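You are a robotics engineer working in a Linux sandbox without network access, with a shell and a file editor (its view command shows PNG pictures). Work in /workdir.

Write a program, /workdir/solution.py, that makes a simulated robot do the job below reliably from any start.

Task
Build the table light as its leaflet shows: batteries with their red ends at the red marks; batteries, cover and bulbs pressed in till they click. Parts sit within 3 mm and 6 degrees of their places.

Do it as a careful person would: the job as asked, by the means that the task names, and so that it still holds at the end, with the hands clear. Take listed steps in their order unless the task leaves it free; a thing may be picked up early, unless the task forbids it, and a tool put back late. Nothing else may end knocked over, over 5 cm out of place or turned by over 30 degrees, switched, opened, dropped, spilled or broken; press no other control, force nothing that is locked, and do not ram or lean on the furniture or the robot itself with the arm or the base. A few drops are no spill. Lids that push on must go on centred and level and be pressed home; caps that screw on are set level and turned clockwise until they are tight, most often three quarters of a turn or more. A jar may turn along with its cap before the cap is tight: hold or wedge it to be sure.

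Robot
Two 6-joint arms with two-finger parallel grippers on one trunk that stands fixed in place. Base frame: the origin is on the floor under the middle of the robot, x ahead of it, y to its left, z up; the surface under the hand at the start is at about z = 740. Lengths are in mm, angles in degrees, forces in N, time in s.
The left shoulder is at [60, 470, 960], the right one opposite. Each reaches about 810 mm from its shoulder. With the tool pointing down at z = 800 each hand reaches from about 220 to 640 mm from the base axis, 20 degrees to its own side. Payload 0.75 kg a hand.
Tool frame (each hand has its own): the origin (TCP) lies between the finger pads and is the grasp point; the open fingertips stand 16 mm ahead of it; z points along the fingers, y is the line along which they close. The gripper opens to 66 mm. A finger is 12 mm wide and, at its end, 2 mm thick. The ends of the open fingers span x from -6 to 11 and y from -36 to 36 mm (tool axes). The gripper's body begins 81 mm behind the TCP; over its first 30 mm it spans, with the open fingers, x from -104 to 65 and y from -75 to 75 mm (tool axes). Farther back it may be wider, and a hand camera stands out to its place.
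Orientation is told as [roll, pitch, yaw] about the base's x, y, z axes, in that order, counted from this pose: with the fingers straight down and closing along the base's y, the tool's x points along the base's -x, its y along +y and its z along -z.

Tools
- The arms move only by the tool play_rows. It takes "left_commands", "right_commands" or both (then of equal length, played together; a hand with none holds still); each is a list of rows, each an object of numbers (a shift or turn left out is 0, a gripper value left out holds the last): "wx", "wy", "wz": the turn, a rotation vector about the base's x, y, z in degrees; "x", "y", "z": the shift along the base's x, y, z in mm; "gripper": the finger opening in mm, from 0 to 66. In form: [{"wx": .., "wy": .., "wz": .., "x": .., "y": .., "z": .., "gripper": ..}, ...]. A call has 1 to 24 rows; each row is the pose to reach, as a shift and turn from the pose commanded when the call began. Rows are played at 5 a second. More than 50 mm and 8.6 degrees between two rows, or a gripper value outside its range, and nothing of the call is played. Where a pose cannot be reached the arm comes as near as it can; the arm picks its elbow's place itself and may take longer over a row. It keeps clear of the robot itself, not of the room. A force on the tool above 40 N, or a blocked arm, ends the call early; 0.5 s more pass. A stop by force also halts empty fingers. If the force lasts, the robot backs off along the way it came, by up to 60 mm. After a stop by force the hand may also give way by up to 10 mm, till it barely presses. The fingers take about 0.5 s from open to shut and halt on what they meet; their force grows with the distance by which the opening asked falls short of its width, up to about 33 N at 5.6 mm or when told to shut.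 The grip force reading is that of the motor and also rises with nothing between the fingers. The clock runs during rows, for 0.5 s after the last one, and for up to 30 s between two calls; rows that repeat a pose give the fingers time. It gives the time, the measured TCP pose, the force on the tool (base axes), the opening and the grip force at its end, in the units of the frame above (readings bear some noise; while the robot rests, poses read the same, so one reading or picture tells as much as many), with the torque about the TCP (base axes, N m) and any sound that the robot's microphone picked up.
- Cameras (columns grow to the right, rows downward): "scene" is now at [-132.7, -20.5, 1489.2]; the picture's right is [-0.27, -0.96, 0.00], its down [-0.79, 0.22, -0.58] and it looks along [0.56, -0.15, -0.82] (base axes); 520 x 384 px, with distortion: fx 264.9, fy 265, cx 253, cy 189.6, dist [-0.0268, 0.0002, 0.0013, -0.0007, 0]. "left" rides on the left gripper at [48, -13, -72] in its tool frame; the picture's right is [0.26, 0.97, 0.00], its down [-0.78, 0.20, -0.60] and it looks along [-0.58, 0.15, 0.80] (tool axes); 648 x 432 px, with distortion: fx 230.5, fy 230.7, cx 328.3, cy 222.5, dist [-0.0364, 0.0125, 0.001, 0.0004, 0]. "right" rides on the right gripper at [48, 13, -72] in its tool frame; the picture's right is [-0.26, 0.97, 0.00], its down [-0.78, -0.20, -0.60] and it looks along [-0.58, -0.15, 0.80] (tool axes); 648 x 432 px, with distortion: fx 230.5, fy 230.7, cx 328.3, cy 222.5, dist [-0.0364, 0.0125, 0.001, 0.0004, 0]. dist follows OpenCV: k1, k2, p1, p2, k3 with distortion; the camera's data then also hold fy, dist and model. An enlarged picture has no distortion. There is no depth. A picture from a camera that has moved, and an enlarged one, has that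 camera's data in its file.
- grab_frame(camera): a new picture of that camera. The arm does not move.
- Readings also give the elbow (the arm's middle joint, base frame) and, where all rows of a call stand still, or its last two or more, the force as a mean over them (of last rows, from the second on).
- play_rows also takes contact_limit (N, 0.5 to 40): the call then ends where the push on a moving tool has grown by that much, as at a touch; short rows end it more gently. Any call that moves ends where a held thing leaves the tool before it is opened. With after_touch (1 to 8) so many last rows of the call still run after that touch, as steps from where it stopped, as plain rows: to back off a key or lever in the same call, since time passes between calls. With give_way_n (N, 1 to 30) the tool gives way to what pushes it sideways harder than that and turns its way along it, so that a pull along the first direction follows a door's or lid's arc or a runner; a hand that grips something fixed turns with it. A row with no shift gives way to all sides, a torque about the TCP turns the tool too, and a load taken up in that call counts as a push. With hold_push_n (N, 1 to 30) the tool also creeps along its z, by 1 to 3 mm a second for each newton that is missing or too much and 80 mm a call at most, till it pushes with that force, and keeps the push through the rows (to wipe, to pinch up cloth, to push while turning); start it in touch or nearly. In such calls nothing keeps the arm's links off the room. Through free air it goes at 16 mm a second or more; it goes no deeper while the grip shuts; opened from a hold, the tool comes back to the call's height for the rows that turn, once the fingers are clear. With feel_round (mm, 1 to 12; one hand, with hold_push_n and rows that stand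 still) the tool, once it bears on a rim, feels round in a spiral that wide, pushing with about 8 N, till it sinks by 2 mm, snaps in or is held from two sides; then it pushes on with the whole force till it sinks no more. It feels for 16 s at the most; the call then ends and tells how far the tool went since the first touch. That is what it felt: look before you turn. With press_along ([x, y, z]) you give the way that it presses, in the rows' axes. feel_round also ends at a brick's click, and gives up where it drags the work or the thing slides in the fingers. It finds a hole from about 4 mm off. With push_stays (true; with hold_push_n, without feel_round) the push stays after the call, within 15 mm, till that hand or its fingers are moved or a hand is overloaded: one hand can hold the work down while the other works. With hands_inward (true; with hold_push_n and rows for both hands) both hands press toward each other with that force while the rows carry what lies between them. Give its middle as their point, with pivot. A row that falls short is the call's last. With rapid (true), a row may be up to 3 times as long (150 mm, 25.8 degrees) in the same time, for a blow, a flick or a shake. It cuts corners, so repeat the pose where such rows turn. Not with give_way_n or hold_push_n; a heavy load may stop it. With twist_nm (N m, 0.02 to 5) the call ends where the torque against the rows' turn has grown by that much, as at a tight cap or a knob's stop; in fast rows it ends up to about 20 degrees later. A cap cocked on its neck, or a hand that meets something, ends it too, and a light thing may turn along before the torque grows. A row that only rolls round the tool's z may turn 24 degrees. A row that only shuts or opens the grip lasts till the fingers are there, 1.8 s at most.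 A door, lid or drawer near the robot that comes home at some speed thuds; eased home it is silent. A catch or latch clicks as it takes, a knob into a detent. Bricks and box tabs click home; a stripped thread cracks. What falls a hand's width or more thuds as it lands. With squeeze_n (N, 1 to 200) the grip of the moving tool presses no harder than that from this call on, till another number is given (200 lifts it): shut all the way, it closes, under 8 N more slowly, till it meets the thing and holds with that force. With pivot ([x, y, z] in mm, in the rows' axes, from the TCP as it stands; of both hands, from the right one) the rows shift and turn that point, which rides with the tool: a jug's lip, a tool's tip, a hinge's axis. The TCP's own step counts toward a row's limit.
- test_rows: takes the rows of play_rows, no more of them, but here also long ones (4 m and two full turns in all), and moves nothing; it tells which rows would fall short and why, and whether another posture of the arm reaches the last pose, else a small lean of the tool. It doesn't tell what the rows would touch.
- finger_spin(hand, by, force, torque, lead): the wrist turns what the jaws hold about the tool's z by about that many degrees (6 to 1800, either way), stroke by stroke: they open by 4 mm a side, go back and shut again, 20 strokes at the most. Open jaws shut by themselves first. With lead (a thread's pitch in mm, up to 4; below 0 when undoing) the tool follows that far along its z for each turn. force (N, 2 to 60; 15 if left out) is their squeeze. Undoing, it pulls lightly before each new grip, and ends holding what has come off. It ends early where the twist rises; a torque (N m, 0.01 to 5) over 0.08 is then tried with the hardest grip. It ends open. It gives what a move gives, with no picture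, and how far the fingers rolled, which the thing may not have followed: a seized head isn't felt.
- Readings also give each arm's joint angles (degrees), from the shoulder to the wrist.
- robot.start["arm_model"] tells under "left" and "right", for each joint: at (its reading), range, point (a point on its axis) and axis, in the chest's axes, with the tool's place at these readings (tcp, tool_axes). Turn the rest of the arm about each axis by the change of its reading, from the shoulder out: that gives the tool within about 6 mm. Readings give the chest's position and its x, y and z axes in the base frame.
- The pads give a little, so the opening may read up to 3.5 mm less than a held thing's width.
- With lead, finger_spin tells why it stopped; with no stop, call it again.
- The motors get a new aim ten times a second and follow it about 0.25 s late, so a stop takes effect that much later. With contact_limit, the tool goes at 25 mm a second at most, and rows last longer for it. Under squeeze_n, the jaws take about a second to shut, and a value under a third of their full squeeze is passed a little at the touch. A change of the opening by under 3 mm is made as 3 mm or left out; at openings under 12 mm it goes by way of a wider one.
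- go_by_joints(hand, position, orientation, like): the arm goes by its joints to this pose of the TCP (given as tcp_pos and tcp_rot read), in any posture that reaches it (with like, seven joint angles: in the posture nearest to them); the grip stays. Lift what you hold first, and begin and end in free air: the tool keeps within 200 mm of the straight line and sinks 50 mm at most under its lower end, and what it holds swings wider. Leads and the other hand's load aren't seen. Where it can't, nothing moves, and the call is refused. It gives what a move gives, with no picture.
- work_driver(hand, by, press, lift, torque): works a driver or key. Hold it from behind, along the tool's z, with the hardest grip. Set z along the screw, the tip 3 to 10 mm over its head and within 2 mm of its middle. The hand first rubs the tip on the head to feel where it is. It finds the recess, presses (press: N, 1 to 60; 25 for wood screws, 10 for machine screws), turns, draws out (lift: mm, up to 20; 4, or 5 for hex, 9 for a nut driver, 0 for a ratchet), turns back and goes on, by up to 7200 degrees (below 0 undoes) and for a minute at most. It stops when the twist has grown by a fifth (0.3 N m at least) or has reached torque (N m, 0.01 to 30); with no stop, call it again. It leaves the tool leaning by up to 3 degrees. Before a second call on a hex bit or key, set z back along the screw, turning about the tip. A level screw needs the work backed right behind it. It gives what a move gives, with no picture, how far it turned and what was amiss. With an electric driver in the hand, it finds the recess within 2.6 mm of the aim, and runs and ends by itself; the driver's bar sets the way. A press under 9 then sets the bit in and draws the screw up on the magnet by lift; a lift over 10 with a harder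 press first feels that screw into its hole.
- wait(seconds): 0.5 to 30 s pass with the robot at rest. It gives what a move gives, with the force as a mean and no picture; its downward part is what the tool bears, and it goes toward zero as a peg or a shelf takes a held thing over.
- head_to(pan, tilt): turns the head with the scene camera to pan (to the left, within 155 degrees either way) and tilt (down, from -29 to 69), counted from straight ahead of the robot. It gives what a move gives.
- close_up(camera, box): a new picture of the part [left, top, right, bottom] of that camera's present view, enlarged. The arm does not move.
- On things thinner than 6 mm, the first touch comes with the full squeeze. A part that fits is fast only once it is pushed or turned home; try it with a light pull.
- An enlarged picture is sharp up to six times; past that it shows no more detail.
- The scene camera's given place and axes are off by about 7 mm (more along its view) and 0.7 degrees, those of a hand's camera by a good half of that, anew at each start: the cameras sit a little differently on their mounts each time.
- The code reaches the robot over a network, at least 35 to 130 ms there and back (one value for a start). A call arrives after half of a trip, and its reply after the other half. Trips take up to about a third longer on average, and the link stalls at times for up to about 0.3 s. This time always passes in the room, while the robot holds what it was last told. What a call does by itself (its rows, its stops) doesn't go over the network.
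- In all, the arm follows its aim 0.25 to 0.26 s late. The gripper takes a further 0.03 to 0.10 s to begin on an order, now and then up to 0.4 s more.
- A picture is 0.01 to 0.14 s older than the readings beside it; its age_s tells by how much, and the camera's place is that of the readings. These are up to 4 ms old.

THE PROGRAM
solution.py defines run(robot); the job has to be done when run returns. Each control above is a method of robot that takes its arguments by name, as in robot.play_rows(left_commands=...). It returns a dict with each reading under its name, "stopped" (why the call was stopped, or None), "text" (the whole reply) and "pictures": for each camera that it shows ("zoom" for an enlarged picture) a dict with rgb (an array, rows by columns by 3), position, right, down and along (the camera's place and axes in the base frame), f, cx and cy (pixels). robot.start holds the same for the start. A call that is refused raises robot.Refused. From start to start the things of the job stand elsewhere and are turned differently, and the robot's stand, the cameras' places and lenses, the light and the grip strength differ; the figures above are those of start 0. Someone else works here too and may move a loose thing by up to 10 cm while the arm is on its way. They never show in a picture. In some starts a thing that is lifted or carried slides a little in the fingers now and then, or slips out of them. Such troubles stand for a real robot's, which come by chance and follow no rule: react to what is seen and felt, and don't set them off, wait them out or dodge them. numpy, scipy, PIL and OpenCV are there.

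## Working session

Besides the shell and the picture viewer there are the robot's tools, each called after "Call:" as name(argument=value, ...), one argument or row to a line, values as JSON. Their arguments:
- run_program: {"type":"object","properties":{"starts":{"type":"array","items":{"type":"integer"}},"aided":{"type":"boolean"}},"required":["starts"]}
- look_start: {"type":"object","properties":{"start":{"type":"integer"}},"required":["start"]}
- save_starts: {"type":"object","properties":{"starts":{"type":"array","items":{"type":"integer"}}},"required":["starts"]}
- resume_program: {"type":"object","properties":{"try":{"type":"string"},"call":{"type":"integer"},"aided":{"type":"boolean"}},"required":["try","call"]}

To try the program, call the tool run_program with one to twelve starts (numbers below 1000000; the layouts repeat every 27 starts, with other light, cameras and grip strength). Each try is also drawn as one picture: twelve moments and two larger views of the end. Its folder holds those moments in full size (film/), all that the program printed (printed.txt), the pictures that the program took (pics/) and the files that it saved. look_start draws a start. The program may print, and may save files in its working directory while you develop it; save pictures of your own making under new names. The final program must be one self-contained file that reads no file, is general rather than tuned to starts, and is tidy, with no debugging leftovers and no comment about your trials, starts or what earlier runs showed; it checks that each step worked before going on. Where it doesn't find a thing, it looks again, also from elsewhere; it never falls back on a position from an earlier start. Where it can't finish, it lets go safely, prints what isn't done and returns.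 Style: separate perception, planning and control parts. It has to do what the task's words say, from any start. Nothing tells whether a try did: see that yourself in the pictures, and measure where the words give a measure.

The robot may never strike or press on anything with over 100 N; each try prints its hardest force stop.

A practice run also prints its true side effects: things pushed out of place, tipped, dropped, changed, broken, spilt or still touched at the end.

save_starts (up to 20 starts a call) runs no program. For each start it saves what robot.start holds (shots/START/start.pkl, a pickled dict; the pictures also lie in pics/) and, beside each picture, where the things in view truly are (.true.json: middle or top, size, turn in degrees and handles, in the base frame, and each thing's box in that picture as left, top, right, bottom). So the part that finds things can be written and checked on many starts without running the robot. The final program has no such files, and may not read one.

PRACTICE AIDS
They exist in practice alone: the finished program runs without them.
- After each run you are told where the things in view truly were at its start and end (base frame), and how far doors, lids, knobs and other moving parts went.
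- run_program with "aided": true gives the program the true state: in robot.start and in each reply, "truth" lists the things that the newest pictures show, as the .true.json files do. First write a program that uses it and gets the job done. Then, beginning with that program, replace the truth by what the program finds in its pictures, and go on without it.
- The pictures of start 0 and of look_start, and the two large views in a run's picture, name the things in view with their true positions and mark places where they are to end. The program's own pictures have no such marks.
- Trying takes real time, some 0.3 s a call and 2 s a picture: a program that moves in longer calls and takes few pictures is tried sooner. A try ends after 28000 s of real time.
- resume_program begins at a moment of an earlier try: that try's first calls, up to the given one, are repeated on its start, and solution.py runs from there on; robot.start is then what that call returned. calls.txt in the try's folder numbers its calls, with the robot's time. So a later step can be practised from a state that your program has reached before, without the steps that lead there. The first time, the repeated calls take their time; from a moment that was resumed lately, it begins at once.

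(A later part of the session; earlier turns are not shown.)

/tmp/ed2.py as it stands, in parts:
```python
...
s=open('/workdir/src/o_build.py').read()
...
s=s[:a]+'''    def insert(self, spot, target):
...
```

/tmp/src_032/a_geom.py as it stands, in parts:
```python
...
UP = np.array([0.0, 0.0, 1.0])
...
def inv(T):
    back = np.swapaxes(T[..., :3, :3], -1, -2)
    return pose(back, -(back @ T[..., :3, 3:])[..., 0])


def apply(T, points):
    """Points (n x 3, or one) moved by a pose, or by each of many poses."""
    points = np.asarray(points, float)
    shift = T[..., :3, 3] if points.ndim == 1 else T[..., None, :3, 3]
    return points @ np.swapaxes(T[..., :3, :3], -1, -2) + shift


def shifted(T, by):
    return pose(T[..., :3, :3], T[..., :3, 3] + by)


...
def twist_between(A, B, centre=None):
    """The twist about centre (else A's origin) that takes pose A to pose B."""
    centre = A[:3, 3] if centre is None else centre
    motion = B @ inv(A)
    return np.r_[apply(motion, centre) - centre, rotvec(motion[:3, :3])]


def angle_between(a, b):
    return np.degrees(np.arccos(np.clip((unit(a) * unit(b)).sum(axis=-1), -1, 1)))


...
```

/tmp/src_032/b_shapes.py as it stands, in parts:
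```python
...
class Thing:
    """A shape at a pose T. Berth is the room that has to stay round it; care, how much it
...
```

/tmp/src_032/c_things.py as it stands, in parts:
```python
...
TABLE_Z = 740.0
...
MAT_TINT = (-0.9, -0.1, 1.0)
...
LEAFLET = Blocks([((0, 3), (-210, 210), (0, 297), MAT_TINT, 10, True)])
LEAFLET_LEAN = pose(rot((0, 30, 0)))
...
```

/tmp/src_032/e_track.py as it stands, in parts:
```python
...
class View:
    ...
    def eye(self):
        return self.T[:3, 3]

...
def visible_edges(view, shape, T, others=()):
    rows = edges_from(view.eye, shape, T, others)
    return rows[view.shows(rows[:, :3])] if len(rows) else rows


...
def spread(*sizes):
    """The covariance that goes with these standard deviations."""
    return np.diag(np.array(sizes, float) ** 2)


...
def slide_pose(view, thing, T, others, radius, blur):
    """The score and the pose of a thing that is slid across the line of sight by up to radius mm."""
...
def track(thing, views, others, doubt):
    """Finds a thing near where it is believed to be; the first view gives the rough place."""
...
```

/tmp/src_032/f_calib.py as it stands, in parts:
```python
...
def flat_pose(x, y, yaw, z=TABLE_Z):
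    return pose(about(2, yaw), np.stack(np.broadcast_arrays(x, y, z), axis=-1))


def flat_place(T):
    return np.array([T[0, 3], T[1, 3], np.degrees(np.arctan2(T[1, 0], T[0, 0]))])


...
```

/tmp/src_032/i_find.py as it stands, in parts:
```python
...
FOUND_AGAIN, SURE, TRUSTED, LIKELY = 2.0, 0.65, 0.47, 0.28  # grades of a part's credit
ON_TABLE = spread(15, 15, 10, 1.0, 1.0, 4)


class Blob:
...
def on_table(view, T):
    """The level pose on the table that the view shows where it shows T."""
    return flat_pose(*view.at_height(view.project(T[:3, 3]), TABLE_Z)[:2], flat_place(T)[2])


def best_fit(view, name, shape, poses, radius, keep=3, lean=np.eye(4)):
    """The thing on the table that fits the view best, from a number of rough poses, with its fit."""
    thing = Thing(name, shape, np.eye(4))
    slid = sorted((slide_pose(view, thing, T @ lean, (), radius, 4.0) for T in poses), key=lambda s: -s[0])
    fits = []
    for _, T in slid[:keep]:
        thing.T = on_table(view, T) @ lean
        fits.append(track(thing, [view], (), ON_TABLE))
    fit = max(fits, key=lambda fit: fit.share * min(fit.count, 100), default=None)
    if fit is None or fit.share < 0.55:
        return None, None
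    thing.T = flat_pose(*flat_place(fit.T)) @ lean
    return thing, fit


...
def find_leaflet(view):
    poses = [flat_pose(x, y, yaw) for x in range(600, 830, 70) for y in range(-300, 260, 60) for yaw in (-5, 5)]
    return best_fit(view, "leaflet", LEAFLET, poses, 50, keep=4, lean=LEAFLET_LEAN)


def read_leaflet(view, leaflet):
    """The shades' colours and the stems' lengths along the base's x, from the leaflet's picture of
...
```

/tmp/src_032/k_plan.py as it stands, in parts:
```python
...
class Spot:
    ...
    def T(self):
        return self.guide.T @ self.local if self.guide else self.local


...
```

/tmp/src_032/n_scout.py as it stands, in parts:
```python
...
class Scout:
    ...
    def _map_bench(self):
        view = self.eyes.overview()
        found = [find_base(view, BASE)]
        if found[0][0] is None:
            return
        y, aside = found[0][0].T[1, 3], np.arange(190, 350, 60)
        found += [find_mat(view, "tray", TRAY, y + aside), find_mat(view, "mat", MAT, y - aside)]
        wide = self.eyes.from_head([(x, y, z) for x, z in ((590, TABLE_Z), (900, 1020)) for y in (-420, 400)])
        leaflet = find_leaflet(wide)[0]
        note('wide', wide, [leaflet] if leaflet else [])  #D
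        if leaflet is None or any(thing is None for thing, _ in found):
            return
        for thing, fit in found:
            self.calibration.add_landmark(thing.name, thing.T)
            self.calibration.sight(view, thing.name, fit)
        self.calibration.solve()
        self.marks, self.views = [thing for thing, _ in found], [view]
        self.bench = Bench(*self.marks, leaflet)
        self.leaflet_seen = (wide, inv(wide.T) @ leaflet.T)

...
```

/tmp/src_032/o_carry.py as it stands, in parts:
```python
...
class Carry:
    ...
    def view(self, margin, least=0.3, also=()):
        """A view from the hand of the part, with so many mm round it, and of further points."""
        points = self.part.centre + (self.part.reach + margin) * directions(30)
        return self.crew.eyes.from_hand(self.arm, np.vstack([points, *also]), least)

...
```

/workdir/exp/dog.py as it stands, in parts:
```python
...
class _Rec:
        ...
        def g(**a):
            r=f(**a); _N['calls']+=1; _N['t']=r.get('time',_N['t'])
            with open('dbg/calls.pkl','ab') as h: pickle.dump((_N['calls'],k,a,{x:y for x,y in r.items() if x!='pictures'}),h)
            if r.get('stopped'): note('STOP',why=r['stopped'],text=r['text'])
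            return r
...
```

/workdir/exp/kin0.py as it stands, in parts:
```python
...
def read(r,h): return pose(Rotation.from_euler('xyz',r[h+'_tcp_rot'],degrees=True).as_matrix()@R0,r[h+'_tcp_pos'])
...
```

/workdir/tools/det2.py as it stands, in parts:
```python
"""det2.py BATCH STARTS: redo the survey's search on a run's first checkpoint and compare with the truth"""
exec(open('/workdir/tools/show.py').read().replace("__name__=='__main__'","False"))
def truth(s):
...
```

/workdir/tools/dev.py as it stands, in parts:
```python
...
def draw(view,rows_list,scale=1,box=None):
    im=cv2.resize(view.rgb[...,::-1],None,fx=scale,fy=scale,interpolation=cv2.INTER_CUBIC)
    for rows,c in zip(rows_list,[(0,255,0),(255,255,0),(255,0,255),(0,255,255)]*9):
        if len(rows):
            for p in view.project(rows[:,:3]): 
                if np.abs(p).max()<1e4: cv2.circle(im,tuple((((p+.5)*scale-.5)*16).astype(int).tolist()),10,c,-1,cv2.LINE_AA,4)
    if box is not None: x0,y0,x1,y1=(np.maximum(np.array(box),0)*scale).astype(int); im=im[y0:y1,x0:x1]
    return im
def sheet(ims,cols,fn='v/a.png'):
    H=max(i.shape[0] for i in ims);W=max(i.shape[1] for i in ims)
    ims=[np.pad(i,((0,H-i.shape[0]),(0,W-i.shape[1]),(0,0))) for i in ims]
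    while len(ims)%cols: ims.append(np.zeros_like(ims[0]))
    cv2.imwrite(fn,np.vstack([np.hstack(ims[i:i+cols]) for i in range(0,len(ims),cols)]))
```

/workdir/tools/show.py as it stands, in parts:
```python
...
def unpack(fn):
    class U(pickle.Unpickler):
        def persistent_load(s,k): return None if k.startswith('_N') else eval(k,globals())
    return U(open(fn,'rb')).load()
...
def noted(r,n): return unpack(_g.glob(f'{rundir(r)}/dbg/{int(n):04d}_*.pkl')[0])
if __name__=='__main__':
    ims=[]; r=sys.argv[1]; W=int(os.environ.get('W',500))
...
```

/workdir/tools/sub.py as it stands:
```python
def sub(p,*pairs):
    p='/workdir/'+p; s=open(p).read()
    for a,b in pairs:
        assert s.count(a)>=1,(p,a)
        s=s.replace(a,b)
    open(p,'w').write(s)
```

View /workdir/v/a.png

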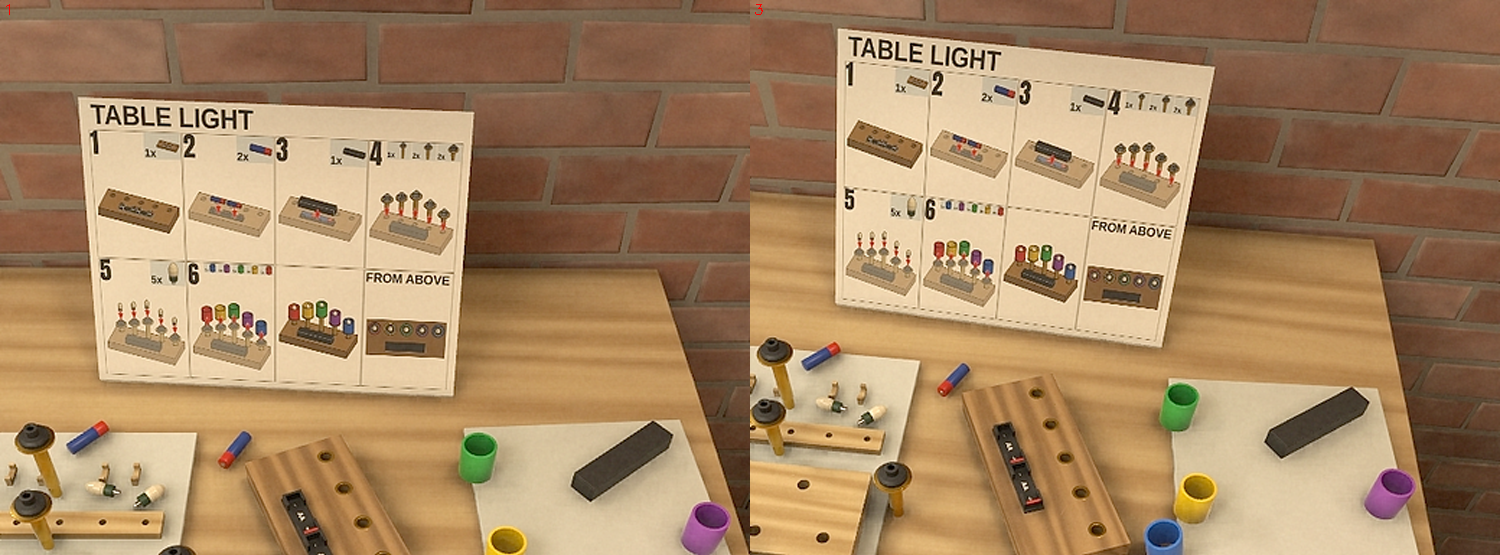

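```bash
cd /workdir; grep -n "LEAFLET" src/*.py | head -20; cat src/e_track.py
```

```text
src/c_things.py:75:LEAFLET = Blocks([((0, 3), (-210, 210), (0, 297), MAT_TINT, 10, True)])
src/c_things.py:76:LEAFLET_LEAN = pose(rot((0, 30, 0)))
src/i_find.py:105:    return best_fit(view, "leaflet", LEAFLET, poses, 50, keep=4, lean=LEAFLET_LEAN)
src/n_scout.py:161:        return [ROOF, TRUNK, Thing("leaflet", LEAFLET, self.bench.leaflet.T, berth=25.0)]


# ======================================================================================
# Perception, part 1: matching the edges of known shapes to pictures
# ======================================================================================

BLACK_LEVEL = 14.0


class View:
    """An undistorted picture, the pose T of its camera, and what is known to block its sight.
    Source tells which camera took it, how its arm stood, and where it was said to be."""

    def __init__(self, rgb, f, centre, T, blinds=(), source=None):
        self.rgb, self.f, self.centre, self.T = rgb, f, np.array(centre, float), T
        self.size = np.array(rgb.shape[1::-1])
        self.blinds, self.source = list(blinds), source
        self._blurred = {}

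    def blurred(self, stride=1):
        if stride not in self._blurred:
            self._blurred[stride] = cv2.GaussianBlur(self.rgb.astype(np.float32), (0, 0), 0.7 * stride)
        return self._blurred[stride]

    @property
    def eye(self):
        return self.T[:3, 3]

    def project(self, points):
        local = (np.asarray(points, float) - self.eye) @ self.T[:3, :3]
        return self.f * local[..., :2] / np.maximum(local[..., 2:], 1.0) + self.centre

    def depth(self, points):
        return (np.asarray(points, float) - self.eye) @ self.T[:3, 2]

    def scale(self, point):
        """Pixels to a mm at that point."""
        return self.f / np.maximum(self.depth(point), 15.0)

    def ray(self, pixels):
        xy = (np.asarray(pixels, float) - self.centre) / self.f
        return np.concatenate([xy, np.ones_like(xy[..., :1])], axis=-1) @ self.T[:3, :3].T

    def at_height(self, pixels, z):
        ray = self.ray(pixels)
        return self.eye + ray * (z - self.eye[2]) / np.minimum(ray[..., 2:], -1e-3)

    def shows(self, points, border=3):
        """Whether each point lies in the picture and behind none of the blinds."""
        points = np.atleast_2d(points)
        pixels = self.project(points)
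        seen = np.all((pixels > border) & (pixels < self.size - 1 - border), axis=1)
        seen &= self.depth(points) > 15
        local = (points - self.eye) @ self.T[:3, :3]
        for solid in self.blinds:
            seen &= ~solid.hides(local, np.zeros(3), 0.0)
        return seen


def hidden(points, eye, things, swell=0.4):
    """Whether any of the things stands between each point and the eye."""
    out = np.zeros(len(points), bool)
    if len(points):
        way = unit(points - eye)
        for thing in things:
            back = inv(thing.T)
            to_it = thing.centre - eye
            near = np.linalg.norm(np.cross(way, to_it), axis=1) < thing.reach + 1
            if near.any():
                local, local_eye = apply(back, points[near]), apply(back, eye)
                for solid in thing.shape.solids:
                    out[near] |= solid.hides(local, local_eye, swell)
    return out


def edges_from(eye, shape, T, others):
    """The edge samples of a shape at pose T that the others do not hide from the eye."""
    rows = shape.edges(apply(inv(T), eye))
    rows[:, :9] = (rows[:, :9].reshape(-1, 3) @ T[:3, :3].T).reshape(-1, 9)
    rows[:, :3] += T[:3, 3]
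    return rows[~hidden(rows[:, :3], eye, others, -0.2)]


def visible_edges(view, shape, T, others=()):
    rows = edges_from(view.eye, shape, T, others)
    return rows[view.shows(rows[:, :3])] if len(rows) else rows


class Joined:
    """The shape of things that move as one, in the frame of the first."""

    def __init__(self, things):
        self.things = [Thing(thing.name, thing.shape, inv(things[0].T) @ thing.T) for thing in things]
        self.solids = things[0].shape.solids

    def edges(self, eye):
        return np.vstack([edges_from(eye, thing.shape, thing.T, [other for other in self.things if other is not thing])
                          [::1 if thing is self.things[0] else 3] for thing in self.things])


def edge_pixels(view, rows):
    """Each sample's pixel, and its normal in the picture, pointing into the thing."""
    pixels = view.project(rows[:, :3])
    along = unit(view.project(rows[:, :3] + 0.1 * rows[:, 3:6]) - pixels)
    normal = np.c_[-along[:, 1], along[:, 0]]
    out = view.project(rows[:, :3] + 0.1 * rows[:, 6:9]) - pixels
    return pixels, normal * np.where((normal * out).sum(axis=1, keepdims=True) > 0, -1, 1)


def edge_strength(change, tints):
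    """How well changes of log colour (samples x places x 3) agree with the samples' tints."""
    grey = change.mean(axis=-1, keepdims=True)
    size = np.sqrt(0.5 * grey[..., 0] ** 2 + 2.0 * ((change - grey) ** 2).sum(axis=-1))
    signed = np.einsum("nkc,nc->nk", change, tints.astype(np.float32))
    return np.where(tints.any(axis=1)[:, None], signed, size)


def sample(image, pixels):
    pixels = pixels.astype(np.float32)
    return cv2.remap(image, pixels[..., 0], pixels[..., 1], cv2.INTER_LINEAR,
                     borderMode=cv2.BORDER_REPLICATE)


def find_edges(view, rows, span):
    """Seeks each sample's edge within span pixels along its normal.
    Gives the pixels, the normals, the offsets found and their weights (0 for none)."""
    stride = 1 if span <= 7 else 2 if span <= 16 else 4
    span /= stride
    pixels, normal = edge_pixels(view, rows)
    steps = np.arange(-int(span) - 3, int(span) + 4, dtype=np.float32)
    line = pixels[:, None] + stride * steps[None, :, None] * normal[:, None]
    aside = 1.2 * stride * np.c_[-normal[:, 1], normal[:, 0]][:, None]
    colour = sum(sample(view.blurred(stride), line + k * aside) for k in (-1, 0, 1)) / 3
    change = colour[:, 2:] - colour[:, :-2]
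    level = cv2.blur(colour, (5, 1), borderType=cv2.BORDER_REPLICATE)[:, 1:-1] + BLACK_LEVEL
    strength = np.maximum(edge_strength(change / level, rows[:, 9:]), 0.0)
    here = strength[:, 2:-2]
    peak = (here >= strength[:, 1:-3]) & (here > strength[:, 3:-1]) & (here > 0.04)
    merit = peak * here / (here + 0.15)
    best = (merit * np.exp(-0.5 * (steps[3:-3] / (0.9 * span)) ** 2)).argmax(axis=1)
    each, around = np.arange(len(rows)), np.arange(-2, 3)
    near = change[each[:, None], best[:, None] + 2 + around]
    mass = np.maximum(np.einsum("nkc,nc->nk", near, near[:, 2]), 0.0) ** 3 + 1e-6
    offset = steps[3:-3][best] + mass @ around / mass.sum(axis=1)
    return pixels, normal, stride * offset, merit[each, best]


def edge_terms(view, rows, span, centre):
    """How each sample's offset depends on a twist about centre, the offsets, and their weights.
    The edges are sought within span mm, and offsets are told as shares of that."""
    span = max(2.0, span * view.scale(centre))
    pixels, normal, offset, merit = find_edges(view, rows, span)
    slope = np.c_[normal, -((pixels - view.centre) * normal).sum(axis=1) / view.f]
    slope = slope @ view.T[:3, :3].T * view.scale(rows[:, :3])[:, None] / span
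    return np.c_[slope, np.radians(np.cross(rows[:, :3] - centre, slope))], offset / span, merit


class Fit:
    """The outcome of an alignment: the pose T, the information on its twist about centre,
    and what share of how many edge samples were found where they belong."""

    def __init__(self, T, centre, info, share, count):
        self.T, self.centre, self.info, self.share, self.count = T, centre, info, share, count


def align(thing, views, others, doubt, reach, start=None):
    """Moves a thing's edges onto those in the views, from up to reach mm away.
    Doubt is the covariance of its twist about its centre; start is a better first guess."""
    centre, prior = thing.centre, np.linalg.inv(doubt)
    twist = np.zeros(6) if start is None else twist_between(thing.T, start, centre)
    finest = max(0.6, 2.0 / max(view.scale(centre) for view in views))
    rounds = 1 + int(np.ceil(np.log(max(reach / finest, 1.0)) / 0.5))
    info, share, count = np.zeros((6, 6)), 0.0, 0
    for span in [*np.geomspace(max(reach, finest), finest, rounds), finest]:
        T = twist_pose(twist, centre) @ thing.T
        seen = [(view, visible_edges(view, thing.shape, T, others)) for view in views]
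        terms = [edge_terms(view, rows, span, centre + twist[:3]) for view, rows in seen if len(rows)]
        if not terms:
            return Fit(thing.T, centre, np.zeros((6, 6)), 0.0, 0)
        J, offset, merit = (np.concatenate(part) for part in zip(*terms))
        step = np.zeros(6)
        for width in (1.0, 0.6, 0.4, 0.35):
            weight = 2.5 * merit / (1 + ((offset - J @ step) / width) ** 2) ** 2
            info = J.T @ (weight[:, None] * J)
            step = np.linalg.solve(info + prior, J.T @ (weight * offset) - prior @ twist)
        twist = np.r_[twist[:3] + step[:3], rotvec(rot(step[3:]) @ rot(twist[3:]))]
        count = len(offset)
        share = float(np.mean((merit > 0) & (np.abs(offset - J @ step) < 0.65)))
    return Fit(twist_pose(twist, centre) @ thing.T, centre + twist[:3], info, share, count)


def spread(*sizes):
    """The covariance that goes with these standard deviations."""
    return np.diag(np.array(sizes, float) ** 2)


def slide(view, rows, radius, blur, most=150):
    """Tries the edge samples at all shifts within radius pixels, on the picture blurred by so
    many pixels. Gives the best score (about 0 to 1) and its shift."""
    if len(rows) < 12:
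        return 0.0, np.zeros(2)
    rows = rows[::1 + len(rows) // most]
    pixels, normal = edge_pixels(view, rows)
    lo = np.clip(pixels.min(axis=0) - radius - 4 * blur, 0, view.size - 8).astype(int)
    hi = np.clip(pixels.max(axis=0) + radius + 4 * blur, lo + 8, view.size).astype(int)
    shrink = max(1, int(blur / 1.5))
    part = cv2.resize(view.blurred()[lo[1]:hi[1], lo[0]:hi[0]], None, fx=1 / shrink, fy=1 / shrink,
                      interpolation=cv2.INTER_AREA)
    part = cv2.GaussianBlur(np.log(part + BLACK_LEVEL), (0, 0), 0.85 * blur / shrink)
    k = int(np.ceil(radius / blur))
    shifts = np.mgrid[-k:k + 1, -k:k + 1].reshape(2, -1).T * blur
    shifts = shifts[np.linalg.norm(shifts, axis=1) <= radius + 0.5 * blur]
    places = (pixels[:, None] + shifts - lo + 0.5) / shrink - 0.5
    dx, dy = (sample(cv2.Sobel(part, cv2.CV_32F, *order, scale=0.375 * blur / shrink), places)
              for order in ((1, 0), (0, 1)))
    nx, ny = normal.astype(np.float32).T[:, :, None, None]
    across = edge_strength(dx * nx + dy * ny, rows[:, 9:])
    along = np.abs(edge_strength(dy * nx - dx * ny, rows[:, 9:]))
    strength = np.maximum(across - along, 0.0)
    score = (strength / (strength + 0.12)).mean(axis=0)
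    return float(score.max()), shifts[score.argmax()]


def slide_pose(view, thing, T, others, radius, blur):
    """The score and the pose of a thing that is slid across the line of sight by up to radius mm."""
    centre = apply(T, thing.middle)
    scale = view.scale(centre)
    rows = visible_edges(view, thing.shape, T, others)
    score, shift = slide(view, rows, radius * scale, max(1.0, blur * scale))
    swing = np.cross(unit(centre - view.eye), unit(view.ray(view.project(centre) + shift)))
    return score, twist_pose(np.r_[0, 0, 0, np.degrees(swing)], view.eye) @ T


def track(thing, views, others, doubt):
    """Finds a thing near where it is believed to be; the first view gives the rough place."""
    sight = unit(thing.centre - views[0].eye)
    across = np.eye(3) - np.outer(sight, sight)
    radius = 2.5 * np.sqrt(np.linalg.eigvalsh(across @ doubt[:3, :3] @ across)[-1])
    swing = np.radians(2 * np.sqrt(np.linalg.eigvalsh(doubt[3:, 3:])[-1])) * thing.reach
    blur = max(radius / 12, 0.8)
    start = slide_pose(views[0], thing, thing.T, others, radius, blur)[1] if radius > 3 else None
    return align(thing, views, others, doubt, max(3.0, 2 * blur, min(swing / 2, 9.0)), start)
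```

```bash
cd /workdir; cat src/c_things.py; cat > /tmp/t47.py <<'E'
exec(open('/workdir/tools/show.py').read().replace("__name__=='__main__'","False"))
import glob
for f in sorted(glob.glob('/workdir/runs/03*/dbg/*_wide.pkl')):
    D=unpack(f); v=D['view']
    th,fit=find_leaflet(v)
    print(f.split('/')[3], None if th is None else (flat_place(th.T@inv(LEAFLET_LEAN)).round(), round(fit.share,2), fit.count),flush=True)
E
timeout 500 python3 /tmp/t47.py
```

```text
# ======================================================================================
# The kit, as measured on the things themselves (mm, each in its own frame)
# ======================================================================================

TABLE_Z = 740.0
MAT_TOP = 8.0
MAT_TINT = (-0.9, -0.1, 1.0)
WOOD_TINT = (0.9, 0.1, -1.0)

BOARD_TOP = 30.0
HOLES = [np.array([50.0 * i, 28.0, BOARD_TOP]) for i in range(-2, 3)]
HOLDER_Y = -27.0
BAYS = [np.array([x, HOLDER_Y, 39.4]) for x in (-28.45, 28.45)]
BATTERY_WITH_NUB = 50.2
RED_MARKS = [np.array([x, HOLDER_Y, 42.0]) for x in (-1.5, 55.4)]
PEG = 18.0
PIN = 8.0
KIT_STEMS = (60.0, 60.0, 80.0, 80.0, 100.0)
DISH_BELOW_TOP = 15.0
RACK_HOLES = [np.array([x, y, 27.0]) for x, y in
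              ((-115, -72), (-115, 0), (-115, 72), (-50, -36), (-50, 36))]
SMALL_RACK_HOLES = [np.array([30.0, 44.0 * i, 17.0]) for i in range(-2, 3)]


def base_shape(covered):
    boxes = [((-125, 125), (-55, 55), (0, BOARD_TOP), ANY, 6, False)]
    marks = [circle_edges(hole, 9.2, BRASS, 24) for hole in HOLES]
    marks += [circle_edges(hole - 0.1 * UP, 6.3, DARK, 24) for hole in HOLES]
    if covered:
        bounds = COVER.bounds[0] + [[0], [HOLDER_Y], [BOARD_TOP]]
        return Blocks(boxes + [(*bounds, DARK, 2.5, True)], marks)
    across = (HOLDER_Y - 10.65, HOLDER_Y + 10.65)
    cheeks = [(xs, across, (32.4, 38.9)) for xs in ((-56, -41.8), (-15.3, 15.3), (41.8, 56))]
    walls = [(xs, across, (32.4, 41.5)) for xs in ((-56.85, -53.9), (-3, 3), (53.9, 56.85))]
    boxes += [((-60, 60), (HOLDER_Y - 11, HOLDER_Y + 11), (BOARD_TOP, 32.4), DARK, 2.5, True)]
    boxes += [(*bounds, DARK, 2.5, False) for bounds in cheeks + walls]
    marks += [outline_edges((x - 1.5, x + 1.5), (y - 7.1, y + 7.1), z, TINT["red"], 2)
              for x, y, z in RED_MARKS]
    return Blocks(boxes, marks)


def tray_shape():
    """The mat that carries the two racks and the battery cradles."""
    boxes = [((-170, 170), (-125, 125), (0, MAT_TOP), MAT_TINT, 8, False),
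             ((-140, -25), (-105, 105), (MAT_TOP, 27), WOOD_TINT, 6, True),
             ((15, 45), (-105, 105), (MAT_TOP, 17), WOOD_TINT, 6, True)]
    marks = [circle_edges(hole, 6.6, DARK, 16) for hole in RACK_HOLES]
    marks += [circle_edges(hole, 3.6, DARK, 14) for hole in SMALL_RACK_HOLES]
    cradles = [((88, 112), (y - 2.5, y + 2.5), (MAT_TOP, 19)) for y in (-66, -34, 34, 66)]
    return Blocks(boxes, marks, cradles)


def stem_shape(length):
    top = length
    return Turned([([(0, 4.3), (1.8, 5.8), (PEG, 5.8)], BRASS),
                   ([(PEG, 7.4), (top - 18, 7.4)], BRASS),
                   ([(top - 18, 19.5), (top - 15, 19.5)], ANY),
                   ([(top - 15, 15.4), (top - 10.9, 15.4), (top - 8.1, 13.2)], DARK),
                   ([(top - 8.1, 7.0), (top, 7.0)], DARK)],
                  [(top - 0.1, 3.8, DARK, (1, 0))], step=1.8)


def shade_shape(colour):
    return Turned([([(0, 18.75), (40, 18.75)], TINT[colour])], [(39.9, 15.9, DARK, (1, 0))], step=2.2,
                  solids=[Tube(40, 18.75, 15.9)])


COVER = Blocks([((-63.5, 63.5), (-14.5, 14.5), (0, 21.2), DARK, 2.0, True)])
BASE = base_shape(covered=False)
COVERED_BASE = base_shape(covered=True)
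TRAY = tray_shape()
MAT = Blocks([((-170, 170), (-125, 125), (0, MAT_TOP), MAT_TINT, 8, False)])
LEAFLET = Blocks([((0, 3), (-210, 210), (0, 297), MAT_TINT, 10, True)])
LEAFLET_LEAN = pose(rot((0, 30, 0)))
STEMS = {length: stem_shape(length) for length in sorted(set(KIT_STEMS))}
SHADES = {colour: shade_shape(colour) for colour in TINT}
BULB = Turned([([(0, 1.9), (1.5, 3.0), (PIN, 3.0)], ANY),
               ([(PIN, 6.35), (17.2, 6.35)], DARK),
               ([(17.2, 6.0), (21.1, 7.52), (28.1, 7.52), (34, 5.55), (37.9, 2.55), (39.1, 0.4)], ANY)],
              step=1.0)
BATTERY = Turned([([(0, 7.0), (35.55, 7.0)], TINT["blue"]), ([(35.55, 7.0), (48.75, 7.0)], TINT["red"])],
                 [(35.55, 7.0, (0.8, 0.0, -0.8), (0, -1))], step=1.2)
030_start22 (array([769., -27.,   4.]), 0.89, 142)
030_start23 (array([730.,  19.,   6.]), 0.85, 142)
030_start24 (array([ 744., -106.,    8.]), 1.0, 146)
030_start26 (array([688., 129.,  -2.]), 0.87, 142)
030_start27 (array([ 716., -206.,    1.]), 1.0, 140)
030_start29 (array([698.,  54.,   6.]), 0.81, 142)
030_start31 (array([649.,  16.,  -6.]), 0.86, 142)
030_start40 (array([700., -53., -10.]), 0.9, 142)
030_start41 (array([634., -68.,   4.]), 0.87, 142)
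030_start43 (array([ 685., -169.,   -4.]), 0.56, 142)
030_start44 (array([681., -94.,  -4.]), 0.57, 142)
030_start45 (array([761.,  63.,  -5.]), 0.96, 142)
032_start28 (array([ 647., -107.,    5.]), 0.99, 142)
032_start30 (array([757., -30.,   5.]), 0.88, 142)
032_start32 (array([608., -68.,   2.]), 0.82, 142)
032_start34 (array([631.,  74.,   4.]), 0.95, 142)
032_start35 (array([640., -34.,  -5.]), 0.96, 142)
032_start36 (array([631., 103.,  -8.]), 1.0, 146)
032_start42 (array([708.,  44.,  -2.]), 0.82, 142)
032_start47 None
032_start47 None
032_start47 None
032_start50 None
032_start50 (array([730.,   6.,   5.]), 0.85, 142)
032_start58 (array([654.,  23.,  -6.]), 0.87, 142)
032_start67 (array([691., -48., -11.]), 0.89, 142)
032_start71 (array([664., -99.,  -3.]), 0.99, 142)
```

```bash
cd /workdir; cat > /tmp/t47.py <<'E'
exec(open('/workdir/tools/show.py').read().replace("__name__=='__main__'","False"))
import glob
ims=[]
for r,n in (('032_47',1),('032_50',1),('030_43',1),('030_44',1)):
    v=noted(r,n)['view']
    poses = [flat_pose(x, y, yaw) for x in range(600, 830, 70) for y in range(-300, 260, 60) for yaw in (-5, 5)]
    thing=Thing('l',LEAFLET,np.eye(4)); lean=LEAFLET_LEAN
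    slid = sorted((slide_pose(v, thing, T @ lean, (), 50, 4.0) for T in poses), key=lambda s: -s[0])
    best=None
    for sc,T in slid[:6]:
        thing.T=on_table(v,T)@lean
        fit=track(thing,[v],(),ON_TABLE)
        print(r,round(sc,2),flat_place(thing.T@inv(lean)).round(),round(fit.share,2),fit.count,twist_between(thing.T,fit.T).round())
        if best is None or fit.share>best.share: best=fit
    ims.append(draw(v,[visible_edges(v,LEAFLET,best.T)],740/v.size[0]))
sheet(ims,2)
E
timeout 500 python3 /tmp/t47.py
```

```text
032_47 0.63 [735. 116.  -5.] 0.54 142 [  0. -11.  -4.   0.  -0.   1.]
032_47 0.41 [774.  98.  -3.] 0.53 142 [-28.   5. -14.   0.   0.  -1.]
032_47 0.41 [775.  98.  -6.] 0.53 142 [-29.   5. -14.   0.   0.   2.]
032_47 0.41 [729. 103.  -6.] 0.54 142 [ 6.  2. -3.  0.  0.  2.]
032_47 0.4 [728. 108.  -2.] 0.54 142 [ 7. -3. -3.  0.  0. -2.]
032_47 0.38 [775. 137.  -7.] 0.54 142 [  3. -37.  -7.  -1.   0.   2.]
032_50 0.58 [747.  -0.   5.] 0.52 142 [ 9.  2.  8.  0. -0. -2.]
032_50 0.46 [764.   4.   5.] 0.51 142 [ 4. -4.  3.  0. -0. -2.]
032_50 0.37 [751.  -8.   5.] 0.54 142 [ 6. 10.  8.  0. -0. -2.]
032_50 0.36 [780. -12.   8.] 0.29 142 [-14.   3.  -2.   0.  -0.  -1.]
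032_50 0.36 [741.  21.  -4.] 0.83 142 [ -9. -11.  19.  -1.   0.   3.]
032_50 0.36 [741.  58.   5.] 0.32 142 [ 10. -11.  10.   0.  -0.  -2.]
030_43 0.5 [ 688. -165.   -4.] 0.56 142 [-3. -3.  5.  1. -0. -0.]
030_43 0.47 [ 686. -166.   -8.] 0.56 142 [-1. -3.  6.  0. -0.  3.]
030_43 0.4 [ 688. -175.   -5.] 0.56 142 [-3.  6.  5.  1. -0.  1.]
030_43 0.38 [ 693. -152.   -7.] 0.56 142 [ -8. -16.   5.   0.  -0.   3.]
030_43 0.37 [ 675. -313.   -5.] 0.36 101 [ 0. 19.  5.  0.  0.  0.]
030_43 0.35 [ 768. -203.   -7.] 0.54 142 [-15.  10. -17.  -0.   0.   1.]
030_44 0.47 [682. -88.  -3.] 0.57 142 [-1. -5.  5.  0. -0. -1.]
030_44 0.46 [681. -89.  -7.] 0.55 142 [ 0. -4.  5.  0. -0.  3.]
030_44 0.4 [ 689. -101.   -4.] 0.56 142 [-7.  7.  4.  0.  0.  0.]
030_44 0.4 [688. -74.  -6.] 0.55 142 [ -7. -19.   5.   0.  -0.   2.]
030_44 0.35 [669. -83.  -6.] 0.7 142 [-5. -3. 21.  0. -0.  2.]
030_44 0.34 [740. -69.  -6.] 0.56 142 [-34. -10. -16.  -0.   0.   2.]
```

View /workdir/v/a.png

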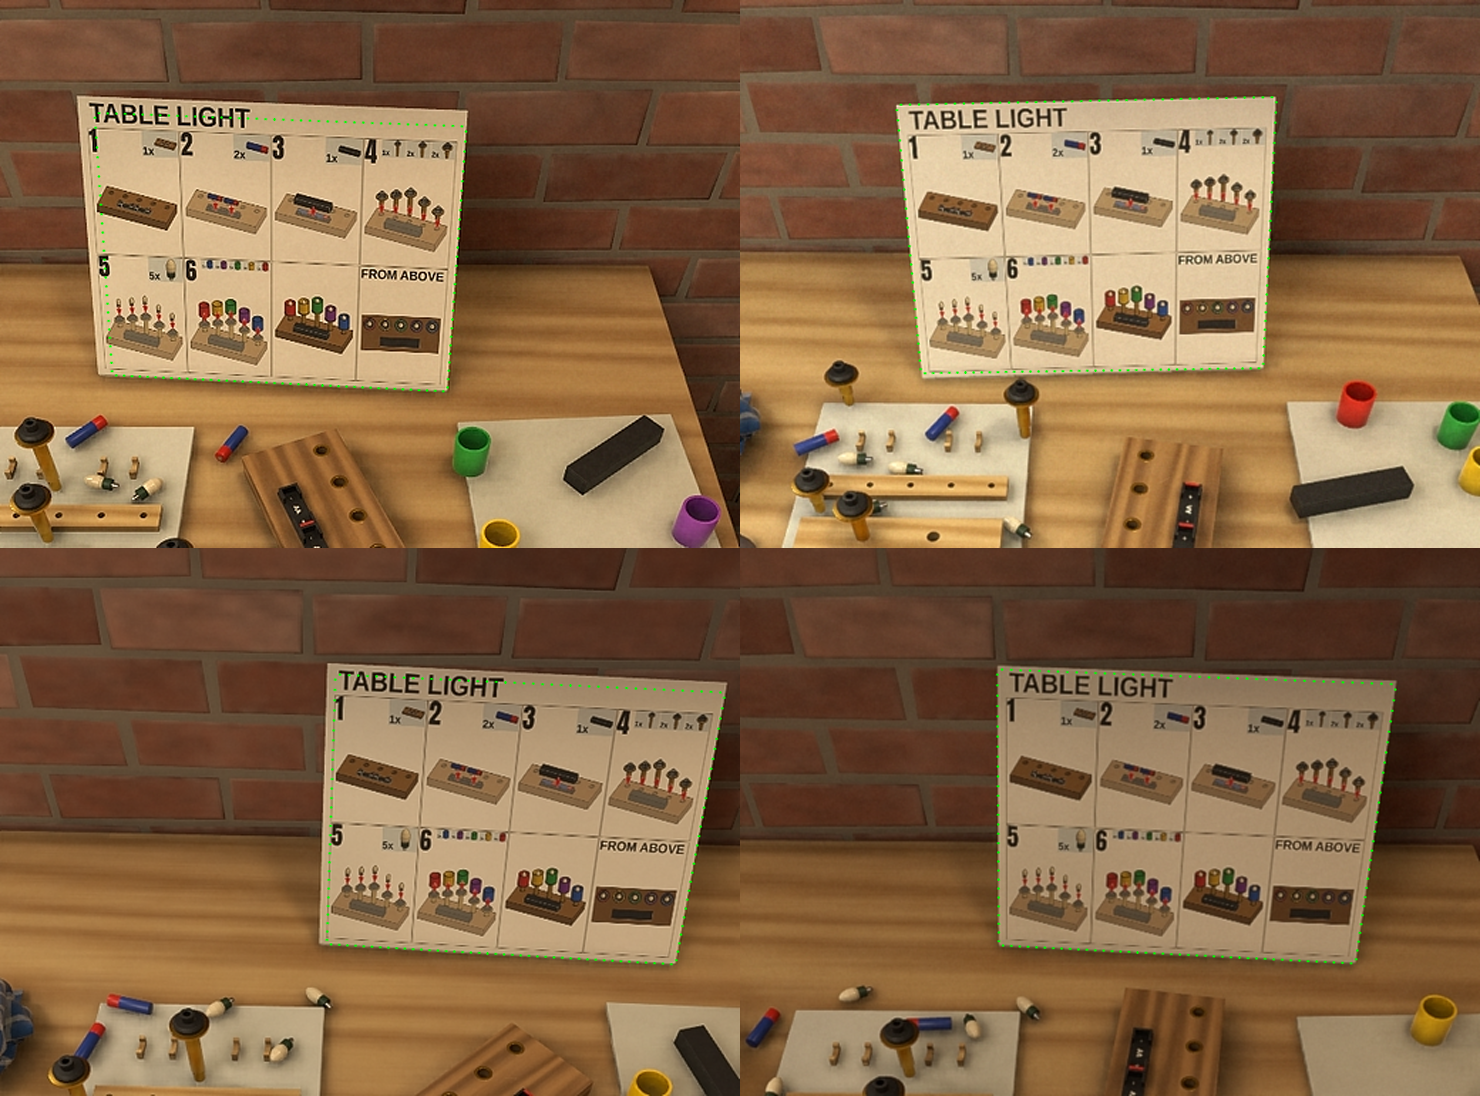

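```bash
cd /workdir; cat > /tmp/t47.py <<'E'
exec(open('/workdir/tools/show.py').read().replace("__name__=='__main__'","False"))
import glob
for f in sorted(glob.glob('/workdir/runs/03*/dbg/0001_wide.pkl')+glob.glob('/workdir/runs/028*/dbg/0001_wide.pkl')):
    v=unpack(f)['view']
    poses = [flat_pose(x, y, yaw) for x in range(600, 830, 70) for y in range(-300, 260, 60) for yaw in (-5, 5)]
    thing=Thing('l',LEAFLET,np.eye(4)); lean=LEAFLET_LEAN
    slid = sorted((slide_pose(v, thing, T @ lean, (), 50, 4.0) for T in poses), key=lambda s: -s[0])
    best=None
    for sc,T in slid[:2]:
        for k in (1,.97,.94,.91):
            T0=on_table(v,T)@lean; c=apply(T0,thing.middle)
            thing.T=shifted(T0,(k-1)*(c-v.eye))
            fit=track(thing,[v],(),spread(20,20,20,1,1,4))
            if best is None or fit.share>best.share: best=fit
    s=(v.eye[2]-TABLE_Z)/(v.eye[2]-best.T[2,3])
    print(f.split('/')[3],round(best.share,2),'scale',round(s,3),'lean',angle_between(best.T[:3,2][None],UP).round(1),flat_place(best.T@inv(lean)).round(),flush=True)
E
timeout 550 python3 /tmp/t47.py
```

```text
028_start0 1.0 scale 1.028 lean [30.2] [ 715. -189.    1.]
028_start10 0.89 scale 1.002 lean [30.4] [ 667. -125.   -2.]
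028_start11 0.85 scale 1.019 lean [30.3] [680.  15.   5.]
028_start13 0.9 scale 1.02 lean [30.3] [703. -61. -11.]
028_start14 0.99 scale 1.038 lean [30.6] [640. -58.   4.]
028_start16 0.95 scale 1.04 lean [30.2] [ 657. -166.   -1.]
028_start17 0.95 scale 1.016 lean [30.6] [673. -97.  -2.]
028_start18 0.94 scale 1.026 lean [30.] [760.  63.  -5.]
028_start19 0.97 scale 1.023 lean [30.] [737. 143.  -7.]
028_start2 0.85 scale 1.002 lean [30.5] [701.  68.   2.]
028_start21 0.87 scale 1.014 lean [30.3] [731. -16.  -8.]
028_start4 0.93 scale 1.009 lean [30.8] [640.   5.  -4.]
030_start22 0.89 scale 1.023 lean [29.9] [767. -27.   4.]
030_start23 0.85 scale 1.012 lean [30.1] [730.  18.   6.]
030_start24 1.0 scale 1.016 lean [30.4] [ 744. -106.    7.]
030_start26 0.88 scale 1.013 lean [29.9] [687. 129.  -2.]
030_start27 1.0 scale 1.032 lean [30.] [ 715. -206.    1.]
030_start29 0.84 scale 1.008 lean [30.3] [697.  54.   6.]
030_start31 0.87 scale 1.024 lean [30.1] [649.  16.  -5.]
030_start40 0.89 scale 0.997 lean [30.5] [701. -53. -10.]
030_start41 0.87 scale 1.014 lean [30.1] [634. -68.   3.]
030_start43 0.99 scale 1.04 lean [30.4] [ 662. -161.   -3.]
030_start44 1.0 scale 1.038 lean [30.8] [658. -87.  -3.]
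030_start45 0.93 scale 1.024 lean [30.] [760.  63.  -5.]
032_start28 0.99 scale 1.016 lean [30.1] [ 647. -107.    5.]
032_start30 0.93 scale 1.028 lean [30.1] [755. -30.   5.]
032_start32 0.84 scale 1.016 lean [30.2] [607. -69.   1.]
032_start34 0.84 scale 1.021 lean [30.4] [629.  74.   5.]
032_start35 1.0 scale 1.019 lean [31.] [638. -34.  -4.]
032_start36 1.0 scale 1.03 lean [30.1] [630. 103.  -7.]
032_start42 0.82 scale 1.007 lean [30.] [708.  44.  -2.]
032_start47 0.96 scale 1.046 lean [29.8] [695. 110.  -6.]
032_start50 0.88 scale 1.029 lean [30.2] [728.   5.   5.]
032_start58 0.87 scale 1.002 lean [30.2] [654.  23.  -5.]
032_start67 0.89 scale 1.002 lean [30.4] [691. -48. -10.]
032_start71 0.9 scale 1.018 lean [30.6] [663. -99.  -3.]
```

```bash
cd /workdir
cat > /tmp/e.py <<'E'
exec(open('/workdir/tools/sub.py').read())
sub('src/c_things.py',("((0, 3), (-210, 210), (0, 297), MAT_TINT, 10, True)","((0, 3), (-214, 214), (0, 303), MAT_TINT, 10, True)"))
sub('src/i_find.py',("""    fits = []
    for _, T in slid[:keep]:
        thing.T = on_table(view, T) @ lean
        fits.append(track(thing, [view], (), ON_TABLE))
    fit = max(""","""    fits = []
    for farther in RANGE_ERRORS:
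        for _, T in slid[:keep]:
            T = on_table(view, T) @ lean
            thing.T = shifted(T, farther * (apply(T, thing.middle) - view.eye))
            fits.append(track(thing, [view], (), ON_TABLE))
        if any(fit.share > 0.75 and fit.count > 60 for fit in fits):
            break
    fit = max("""),
("ON_TABLE = spread(15, 15, 10, 1.0, 1.0, 4)\n","ON_TABLE = spread(15, 15, 10, 1.0, 1.0, 4)\nRANGE_ERRORS = (0.0, -0.02, 0.02)  # shares by which a thing may look farther from the scene camera than it is\n"))
sub('src/n_scout.py',("        leaflet = find_leaflet(wide)[0]\n","        leaflet, leaflet_fit = find_leaflet(wide)\n"),
("self.leaflet_seen = (wide, inv(wide.T) @ leaflet.T)","self.leaflet_seen = (wide, inv(wide.T) @ leaflet_fit.T)"))
E
python3 /tmp/e.py; cat > /tmp/t47.py <<'E'
exec(open('/workdir/tools/show.py').read().replace("__name__=='__main__'","False"))
import glob
for f in sorted(glob.glob('/workdir/runs/03*/dbg/*_wide.pkl')+glob.glob('/workdir/runs/028*/dbg/0001_wide.pkl')):
    D=unpack(f); v=D['view']
    th,fit=find_leaflet(v)
    rd=None
    if th is not None:
        th.T=fit.T; g=glob.glob(os.path.dirname(f)+'/*_leaflet.pkl')
        v2=unpack(g[0])['view'] if g else v
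        th.T=v2.T@inv(v.T)@th.T if g and len(glob.glob(os.path.dirname(f)+'/*_wide.pkl'))==1 else th.T
        if len(glob.glob(os.path.dirname(f)+'/*_wide.pkl'))>1: v2=v
        ft=track(th,[v2],(),spread(4,4,4,.5,.5,1)); th.T=ft.T; rd=read_leaflet(v2,th)
        rd=rd and (''.join(c[0] for c in rd[0]),[int(x) for x in rd[1]],round(ft.share,2))
    print(f.split('/')[3], None if th is None else (round(fit.share,2), fit.count,round(fit.T[2,3])),rd,flush=True)
E
timeout 550 python3 /tmp/t47.py
```

```text
028_start0 (1.0, 144, 746) ('rygpb', [60, 80, 100, 80, 60], 0.92)
028_start10 (0.95, 144, 727) ('rygpb', [60, 80, 100, 80, 60], 0.79)
028_start11 (0.88, 144, 740) ('rygpb', [60, 80, 100, 80, 60], 0.85)
028_start13 (0.94, 144, 740) ('rygpb', [60, 80, 100, 80, 60], 0.73)
028_start14 (0.97, 144, 753) ('rygpb', [60, 80, 100, 80, 60], 0.98)
028_start16 (0.99, 144, 755) ('rygpb', [60, 80, 100, 80, 60], 0.94)
028_start17 (1.0, 144, 737) ('rygpb', [60, 80, 100, 80, 60], 0.74)
028_start18 (0.99, 144, 745) ('rygpb', [60, 80, 100, 80, 60], 0.83)
028_start19 (0.99, 148, 743) ('rygpb', [60, 80, 100, 80, 60], 0.93)
028_start2 (1.0, 144, 729) ('rygpb', [60, 80, 100, 80, 60], 0.71)
028_start21 (0.9, 144, 736) ('rygpb', [60, 80, 100, 80, 60], 0.74)
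028_start4 (1.0, 144, 732) ('rygpb', [60, 80, 100, 80, 60], 0.77)
030_start22 (0.9, 144, 742) ('rygpb', [60, 80, 100, 80, 60], 0.86)
030_start23 (0.88, 144, 735) ('rygpb', [60, 80, 100, 80, 60], 0.8)
030_start24 (1.0, 148, 737) ('rygpb', [60, 80, 100, 80, 60], 0.82)
030_start26 (0.94, 144, 735) ('rygpb', [60, 80, 100, 80, 60], 0.68)
030_start27 (1.0, 142, 749) ('rygpb', [60, 80, 100, 80, 60], 0.83)
030_start29 (0.99, 144, 732) ('rygpb', [60, 80, 100, 80, 60], 0.71)
030_start31 (0.89, 144, 743) ('rygpb', [60, 80, 100, 80, 60], 0.83)
030_start40 (0.79, 144, 726) ('rygpb', [60, 80, 100, 80, 60], 0.79)
030_start41 (0.9, 144, 736) ('rygpb', [60, 80, 100, 80, 60], 0.76)
030_start43 (1.0, 144, 754) ('rygpb', [60, 80, 100, 80, 60], 0.84)
030_start44 (1.0, 144, 752) ('rygpb', [60, 80, 100, 80, 60], 0.8)
030_start45 (0.96, 144, 743) ('rygpb', [60, 80, 100, 80, 60], 0.8)
032_start28 (1.0, 144, 737) ('rygpb', [60, 80, 100, 80, 60], 0.85)
032_start30 (0.98, 144, 746) ('rygpb', [60, 80, 100, 80, 60], 0.82)
032_start32 (0.85, 144, 737) ('rygpb', [60, 80, 100, 80, 60], 0.82)
032_start34 (0.94, 144, 740) ('rygpb', [60, 80, 100, 80, 60], 0.77)
032_start35 (1.0, 144, 740) ('rygpb', [60, 80, 100, 80, 60], 0.76)
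032_start36 (1.0, 144, 748) ('rygpb', [60, 80, 100, 80, 60], 1.0)
032_start42 (0.91, 144, 732) ('rygpb', [60, 80, 100, 80, 60], 0.71)
032_start47 (0.99, 144, 759) ('rygpb', [60, 80, 100, 80, 60], 0.99)
032_start47 (1.0, 144, 758) ('rygpb', [60, 80, 100, 80, 60], 1.0)
032_start47 (1.0, 144, 759) ('rygpb', [60, 80, 100, 80, 60], 0.99)
032_start50 (0.89, 144, 746) ('rygpb', [60, 80, 100, 80, 60], 0.88)
032_start50 (0.91, 144, 746) ('rygpb', [60, 80, 100, 80, 60], 0.88)
032_start58 (0.88, 144, 727) ('rygpb', [60, 80, 100, 80, 60], 0.82)
032_start67 (0.94, 144, 728) ('rygpb', [60, 80, 100, 80, 60], 0.8)
032_start71 (0.94, 144, 739) ('rygpb', [60, 80, 100, 80, 60], 0.64)
```

```bash
cd /workdir; grep -nE "MOVE|TROUBLE|search|check|stayed| mat " runs/032_start42/log.txt | cut -d: -f2- | cut -c1-170 | tail -42
```

```text
1147 c982 1328s search missing={'stem': 1, 'purple shade': 1}
1160 c992 1343s search missing={'stem': 1, 'purple shade': 1}
1173 c1002 1357s search missing={'stem': 1, 'purple shade': 1}
1175 c1013 1364s check name=stem share=0.60 n=146
1200 c1030 1391s search missing={'yellow shade': 1, 'purple shade': 1} doubtful=stem[ 307. -143.]0.28
1210 c1036 1400s search missing={'stem': 1, 'purple shade': 1}
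1223 c1046 1420s search missing={'stem': 1, 'purple shade': 1}
1236 c1056 1436s search missing={'stem': 1, 'purple shade': 1}
1237 c1056 1436s TROUBLE why=UPSET no way is found to bring a stem to its place
1239 c1067 1443s check name=stem share=0.60 n=146
1240 c1067 1443s checkfree name=stem share=0.40 n=117
1265 c1084 1470s search missing={'stem': 1, 'purple shade': 1}
1278 c1094 1486s search missing={'stem': 1, 'purple shade': 1}
1291 c1104 1502s search missing={'stem': 1, 'purple shade': 1}
1304 c1114 1517s search missing={'stem': 1, 'purple shade': 1}
1306 c1125 1525s check name=stem share=0.60 n=146
1331 c1142 1552s search missing={'yellow shade': 1, 'purple shade': 1} doubtful=stem[ 302. -148.]0.32
1341 c1148 1562s search missing={'yellow shade': 1, 'purple shade': 1} doubtful=stem[ 303. -140.]0.30
1348 c1152 1572s search missing={'yellow shade': 1, 'purple shade': 1} doubtful=stem[ 303. -140.]0.30
1355 c1156 1582s search missing={'yellow shade': 1, 'purple shade': 1} doubtful=stem[ 305. -141.]0.29
1357 c1167 1593s check name=stem share=0.58 n=146
1382 c1184 1620s search missing={'yellow shade': 1, 'purple shade': 1} doubtful=stem[ 302. -148.]0.33
1392 c1190 1631s search missing={'yellow shade': 1, 'purple shade': 1} doubtful=stem[ 302. -146.]0.28
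1399 c1194 1642s search missing={'yellow shade': 1, 'purple shade': 1} doubtful=stem[ 302. -146.]0.28
1406 c1198 1653s search missing={'stem': 1, 'purple shade': 1}
1407 c1198 1653s TROUBLE why=UPSET no way is found to bring a stem to its place
1409 c1209 1666s check name=stem share=0.59 n=146
1434 c1226 1692s search missing={'stem': 1, 'purple shade': 1}
1447 c1236 1712s search missing={'stem': 1, 'purple shade': 1}
1460 c1246 1728s search missing={'stem': 1, 'purple shade': 1}
1475 c1256 1745s search missing={'stem': 1, 'purple shade': 1}
1477 c1267 1754s check name=stem share=0.60 n=146
1502 c1284 1782s search missing={'yellow shade': 1, 'purple shade': 1} doubtful=stem[ 302. -147.]0.35
1514 c1290 1792s search missing={'yellow shade': 1, 'purple shade': 1} doubtful=stem[ 301. -147.]0.30
1522 c1294 1802s search missing={'stem': 1, 'purple shade': 1}
1535 c1304 1826s search missing={'stem': 1, 'purple shade': 1}
1537 c1315 1834s check name=stem share=0.60 n=146
1562 c1332 1862s search missing={'yellow shade': 1, 'purple shade': 1} doubtful=stem[ 302. -147.]0.31
1574 c1338 1874s search missing={'stem': 1, 'purple shade': 1}
1587 c1348 1892s search missing={'stem': 1, 'purple shade': 1}
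1600 c1358 1908s search missing={'stem': 1, 'purple shade': 1}
1601 c1358 1908s TROUBLE why=UPSET no way is found to bring a stem to its place
```

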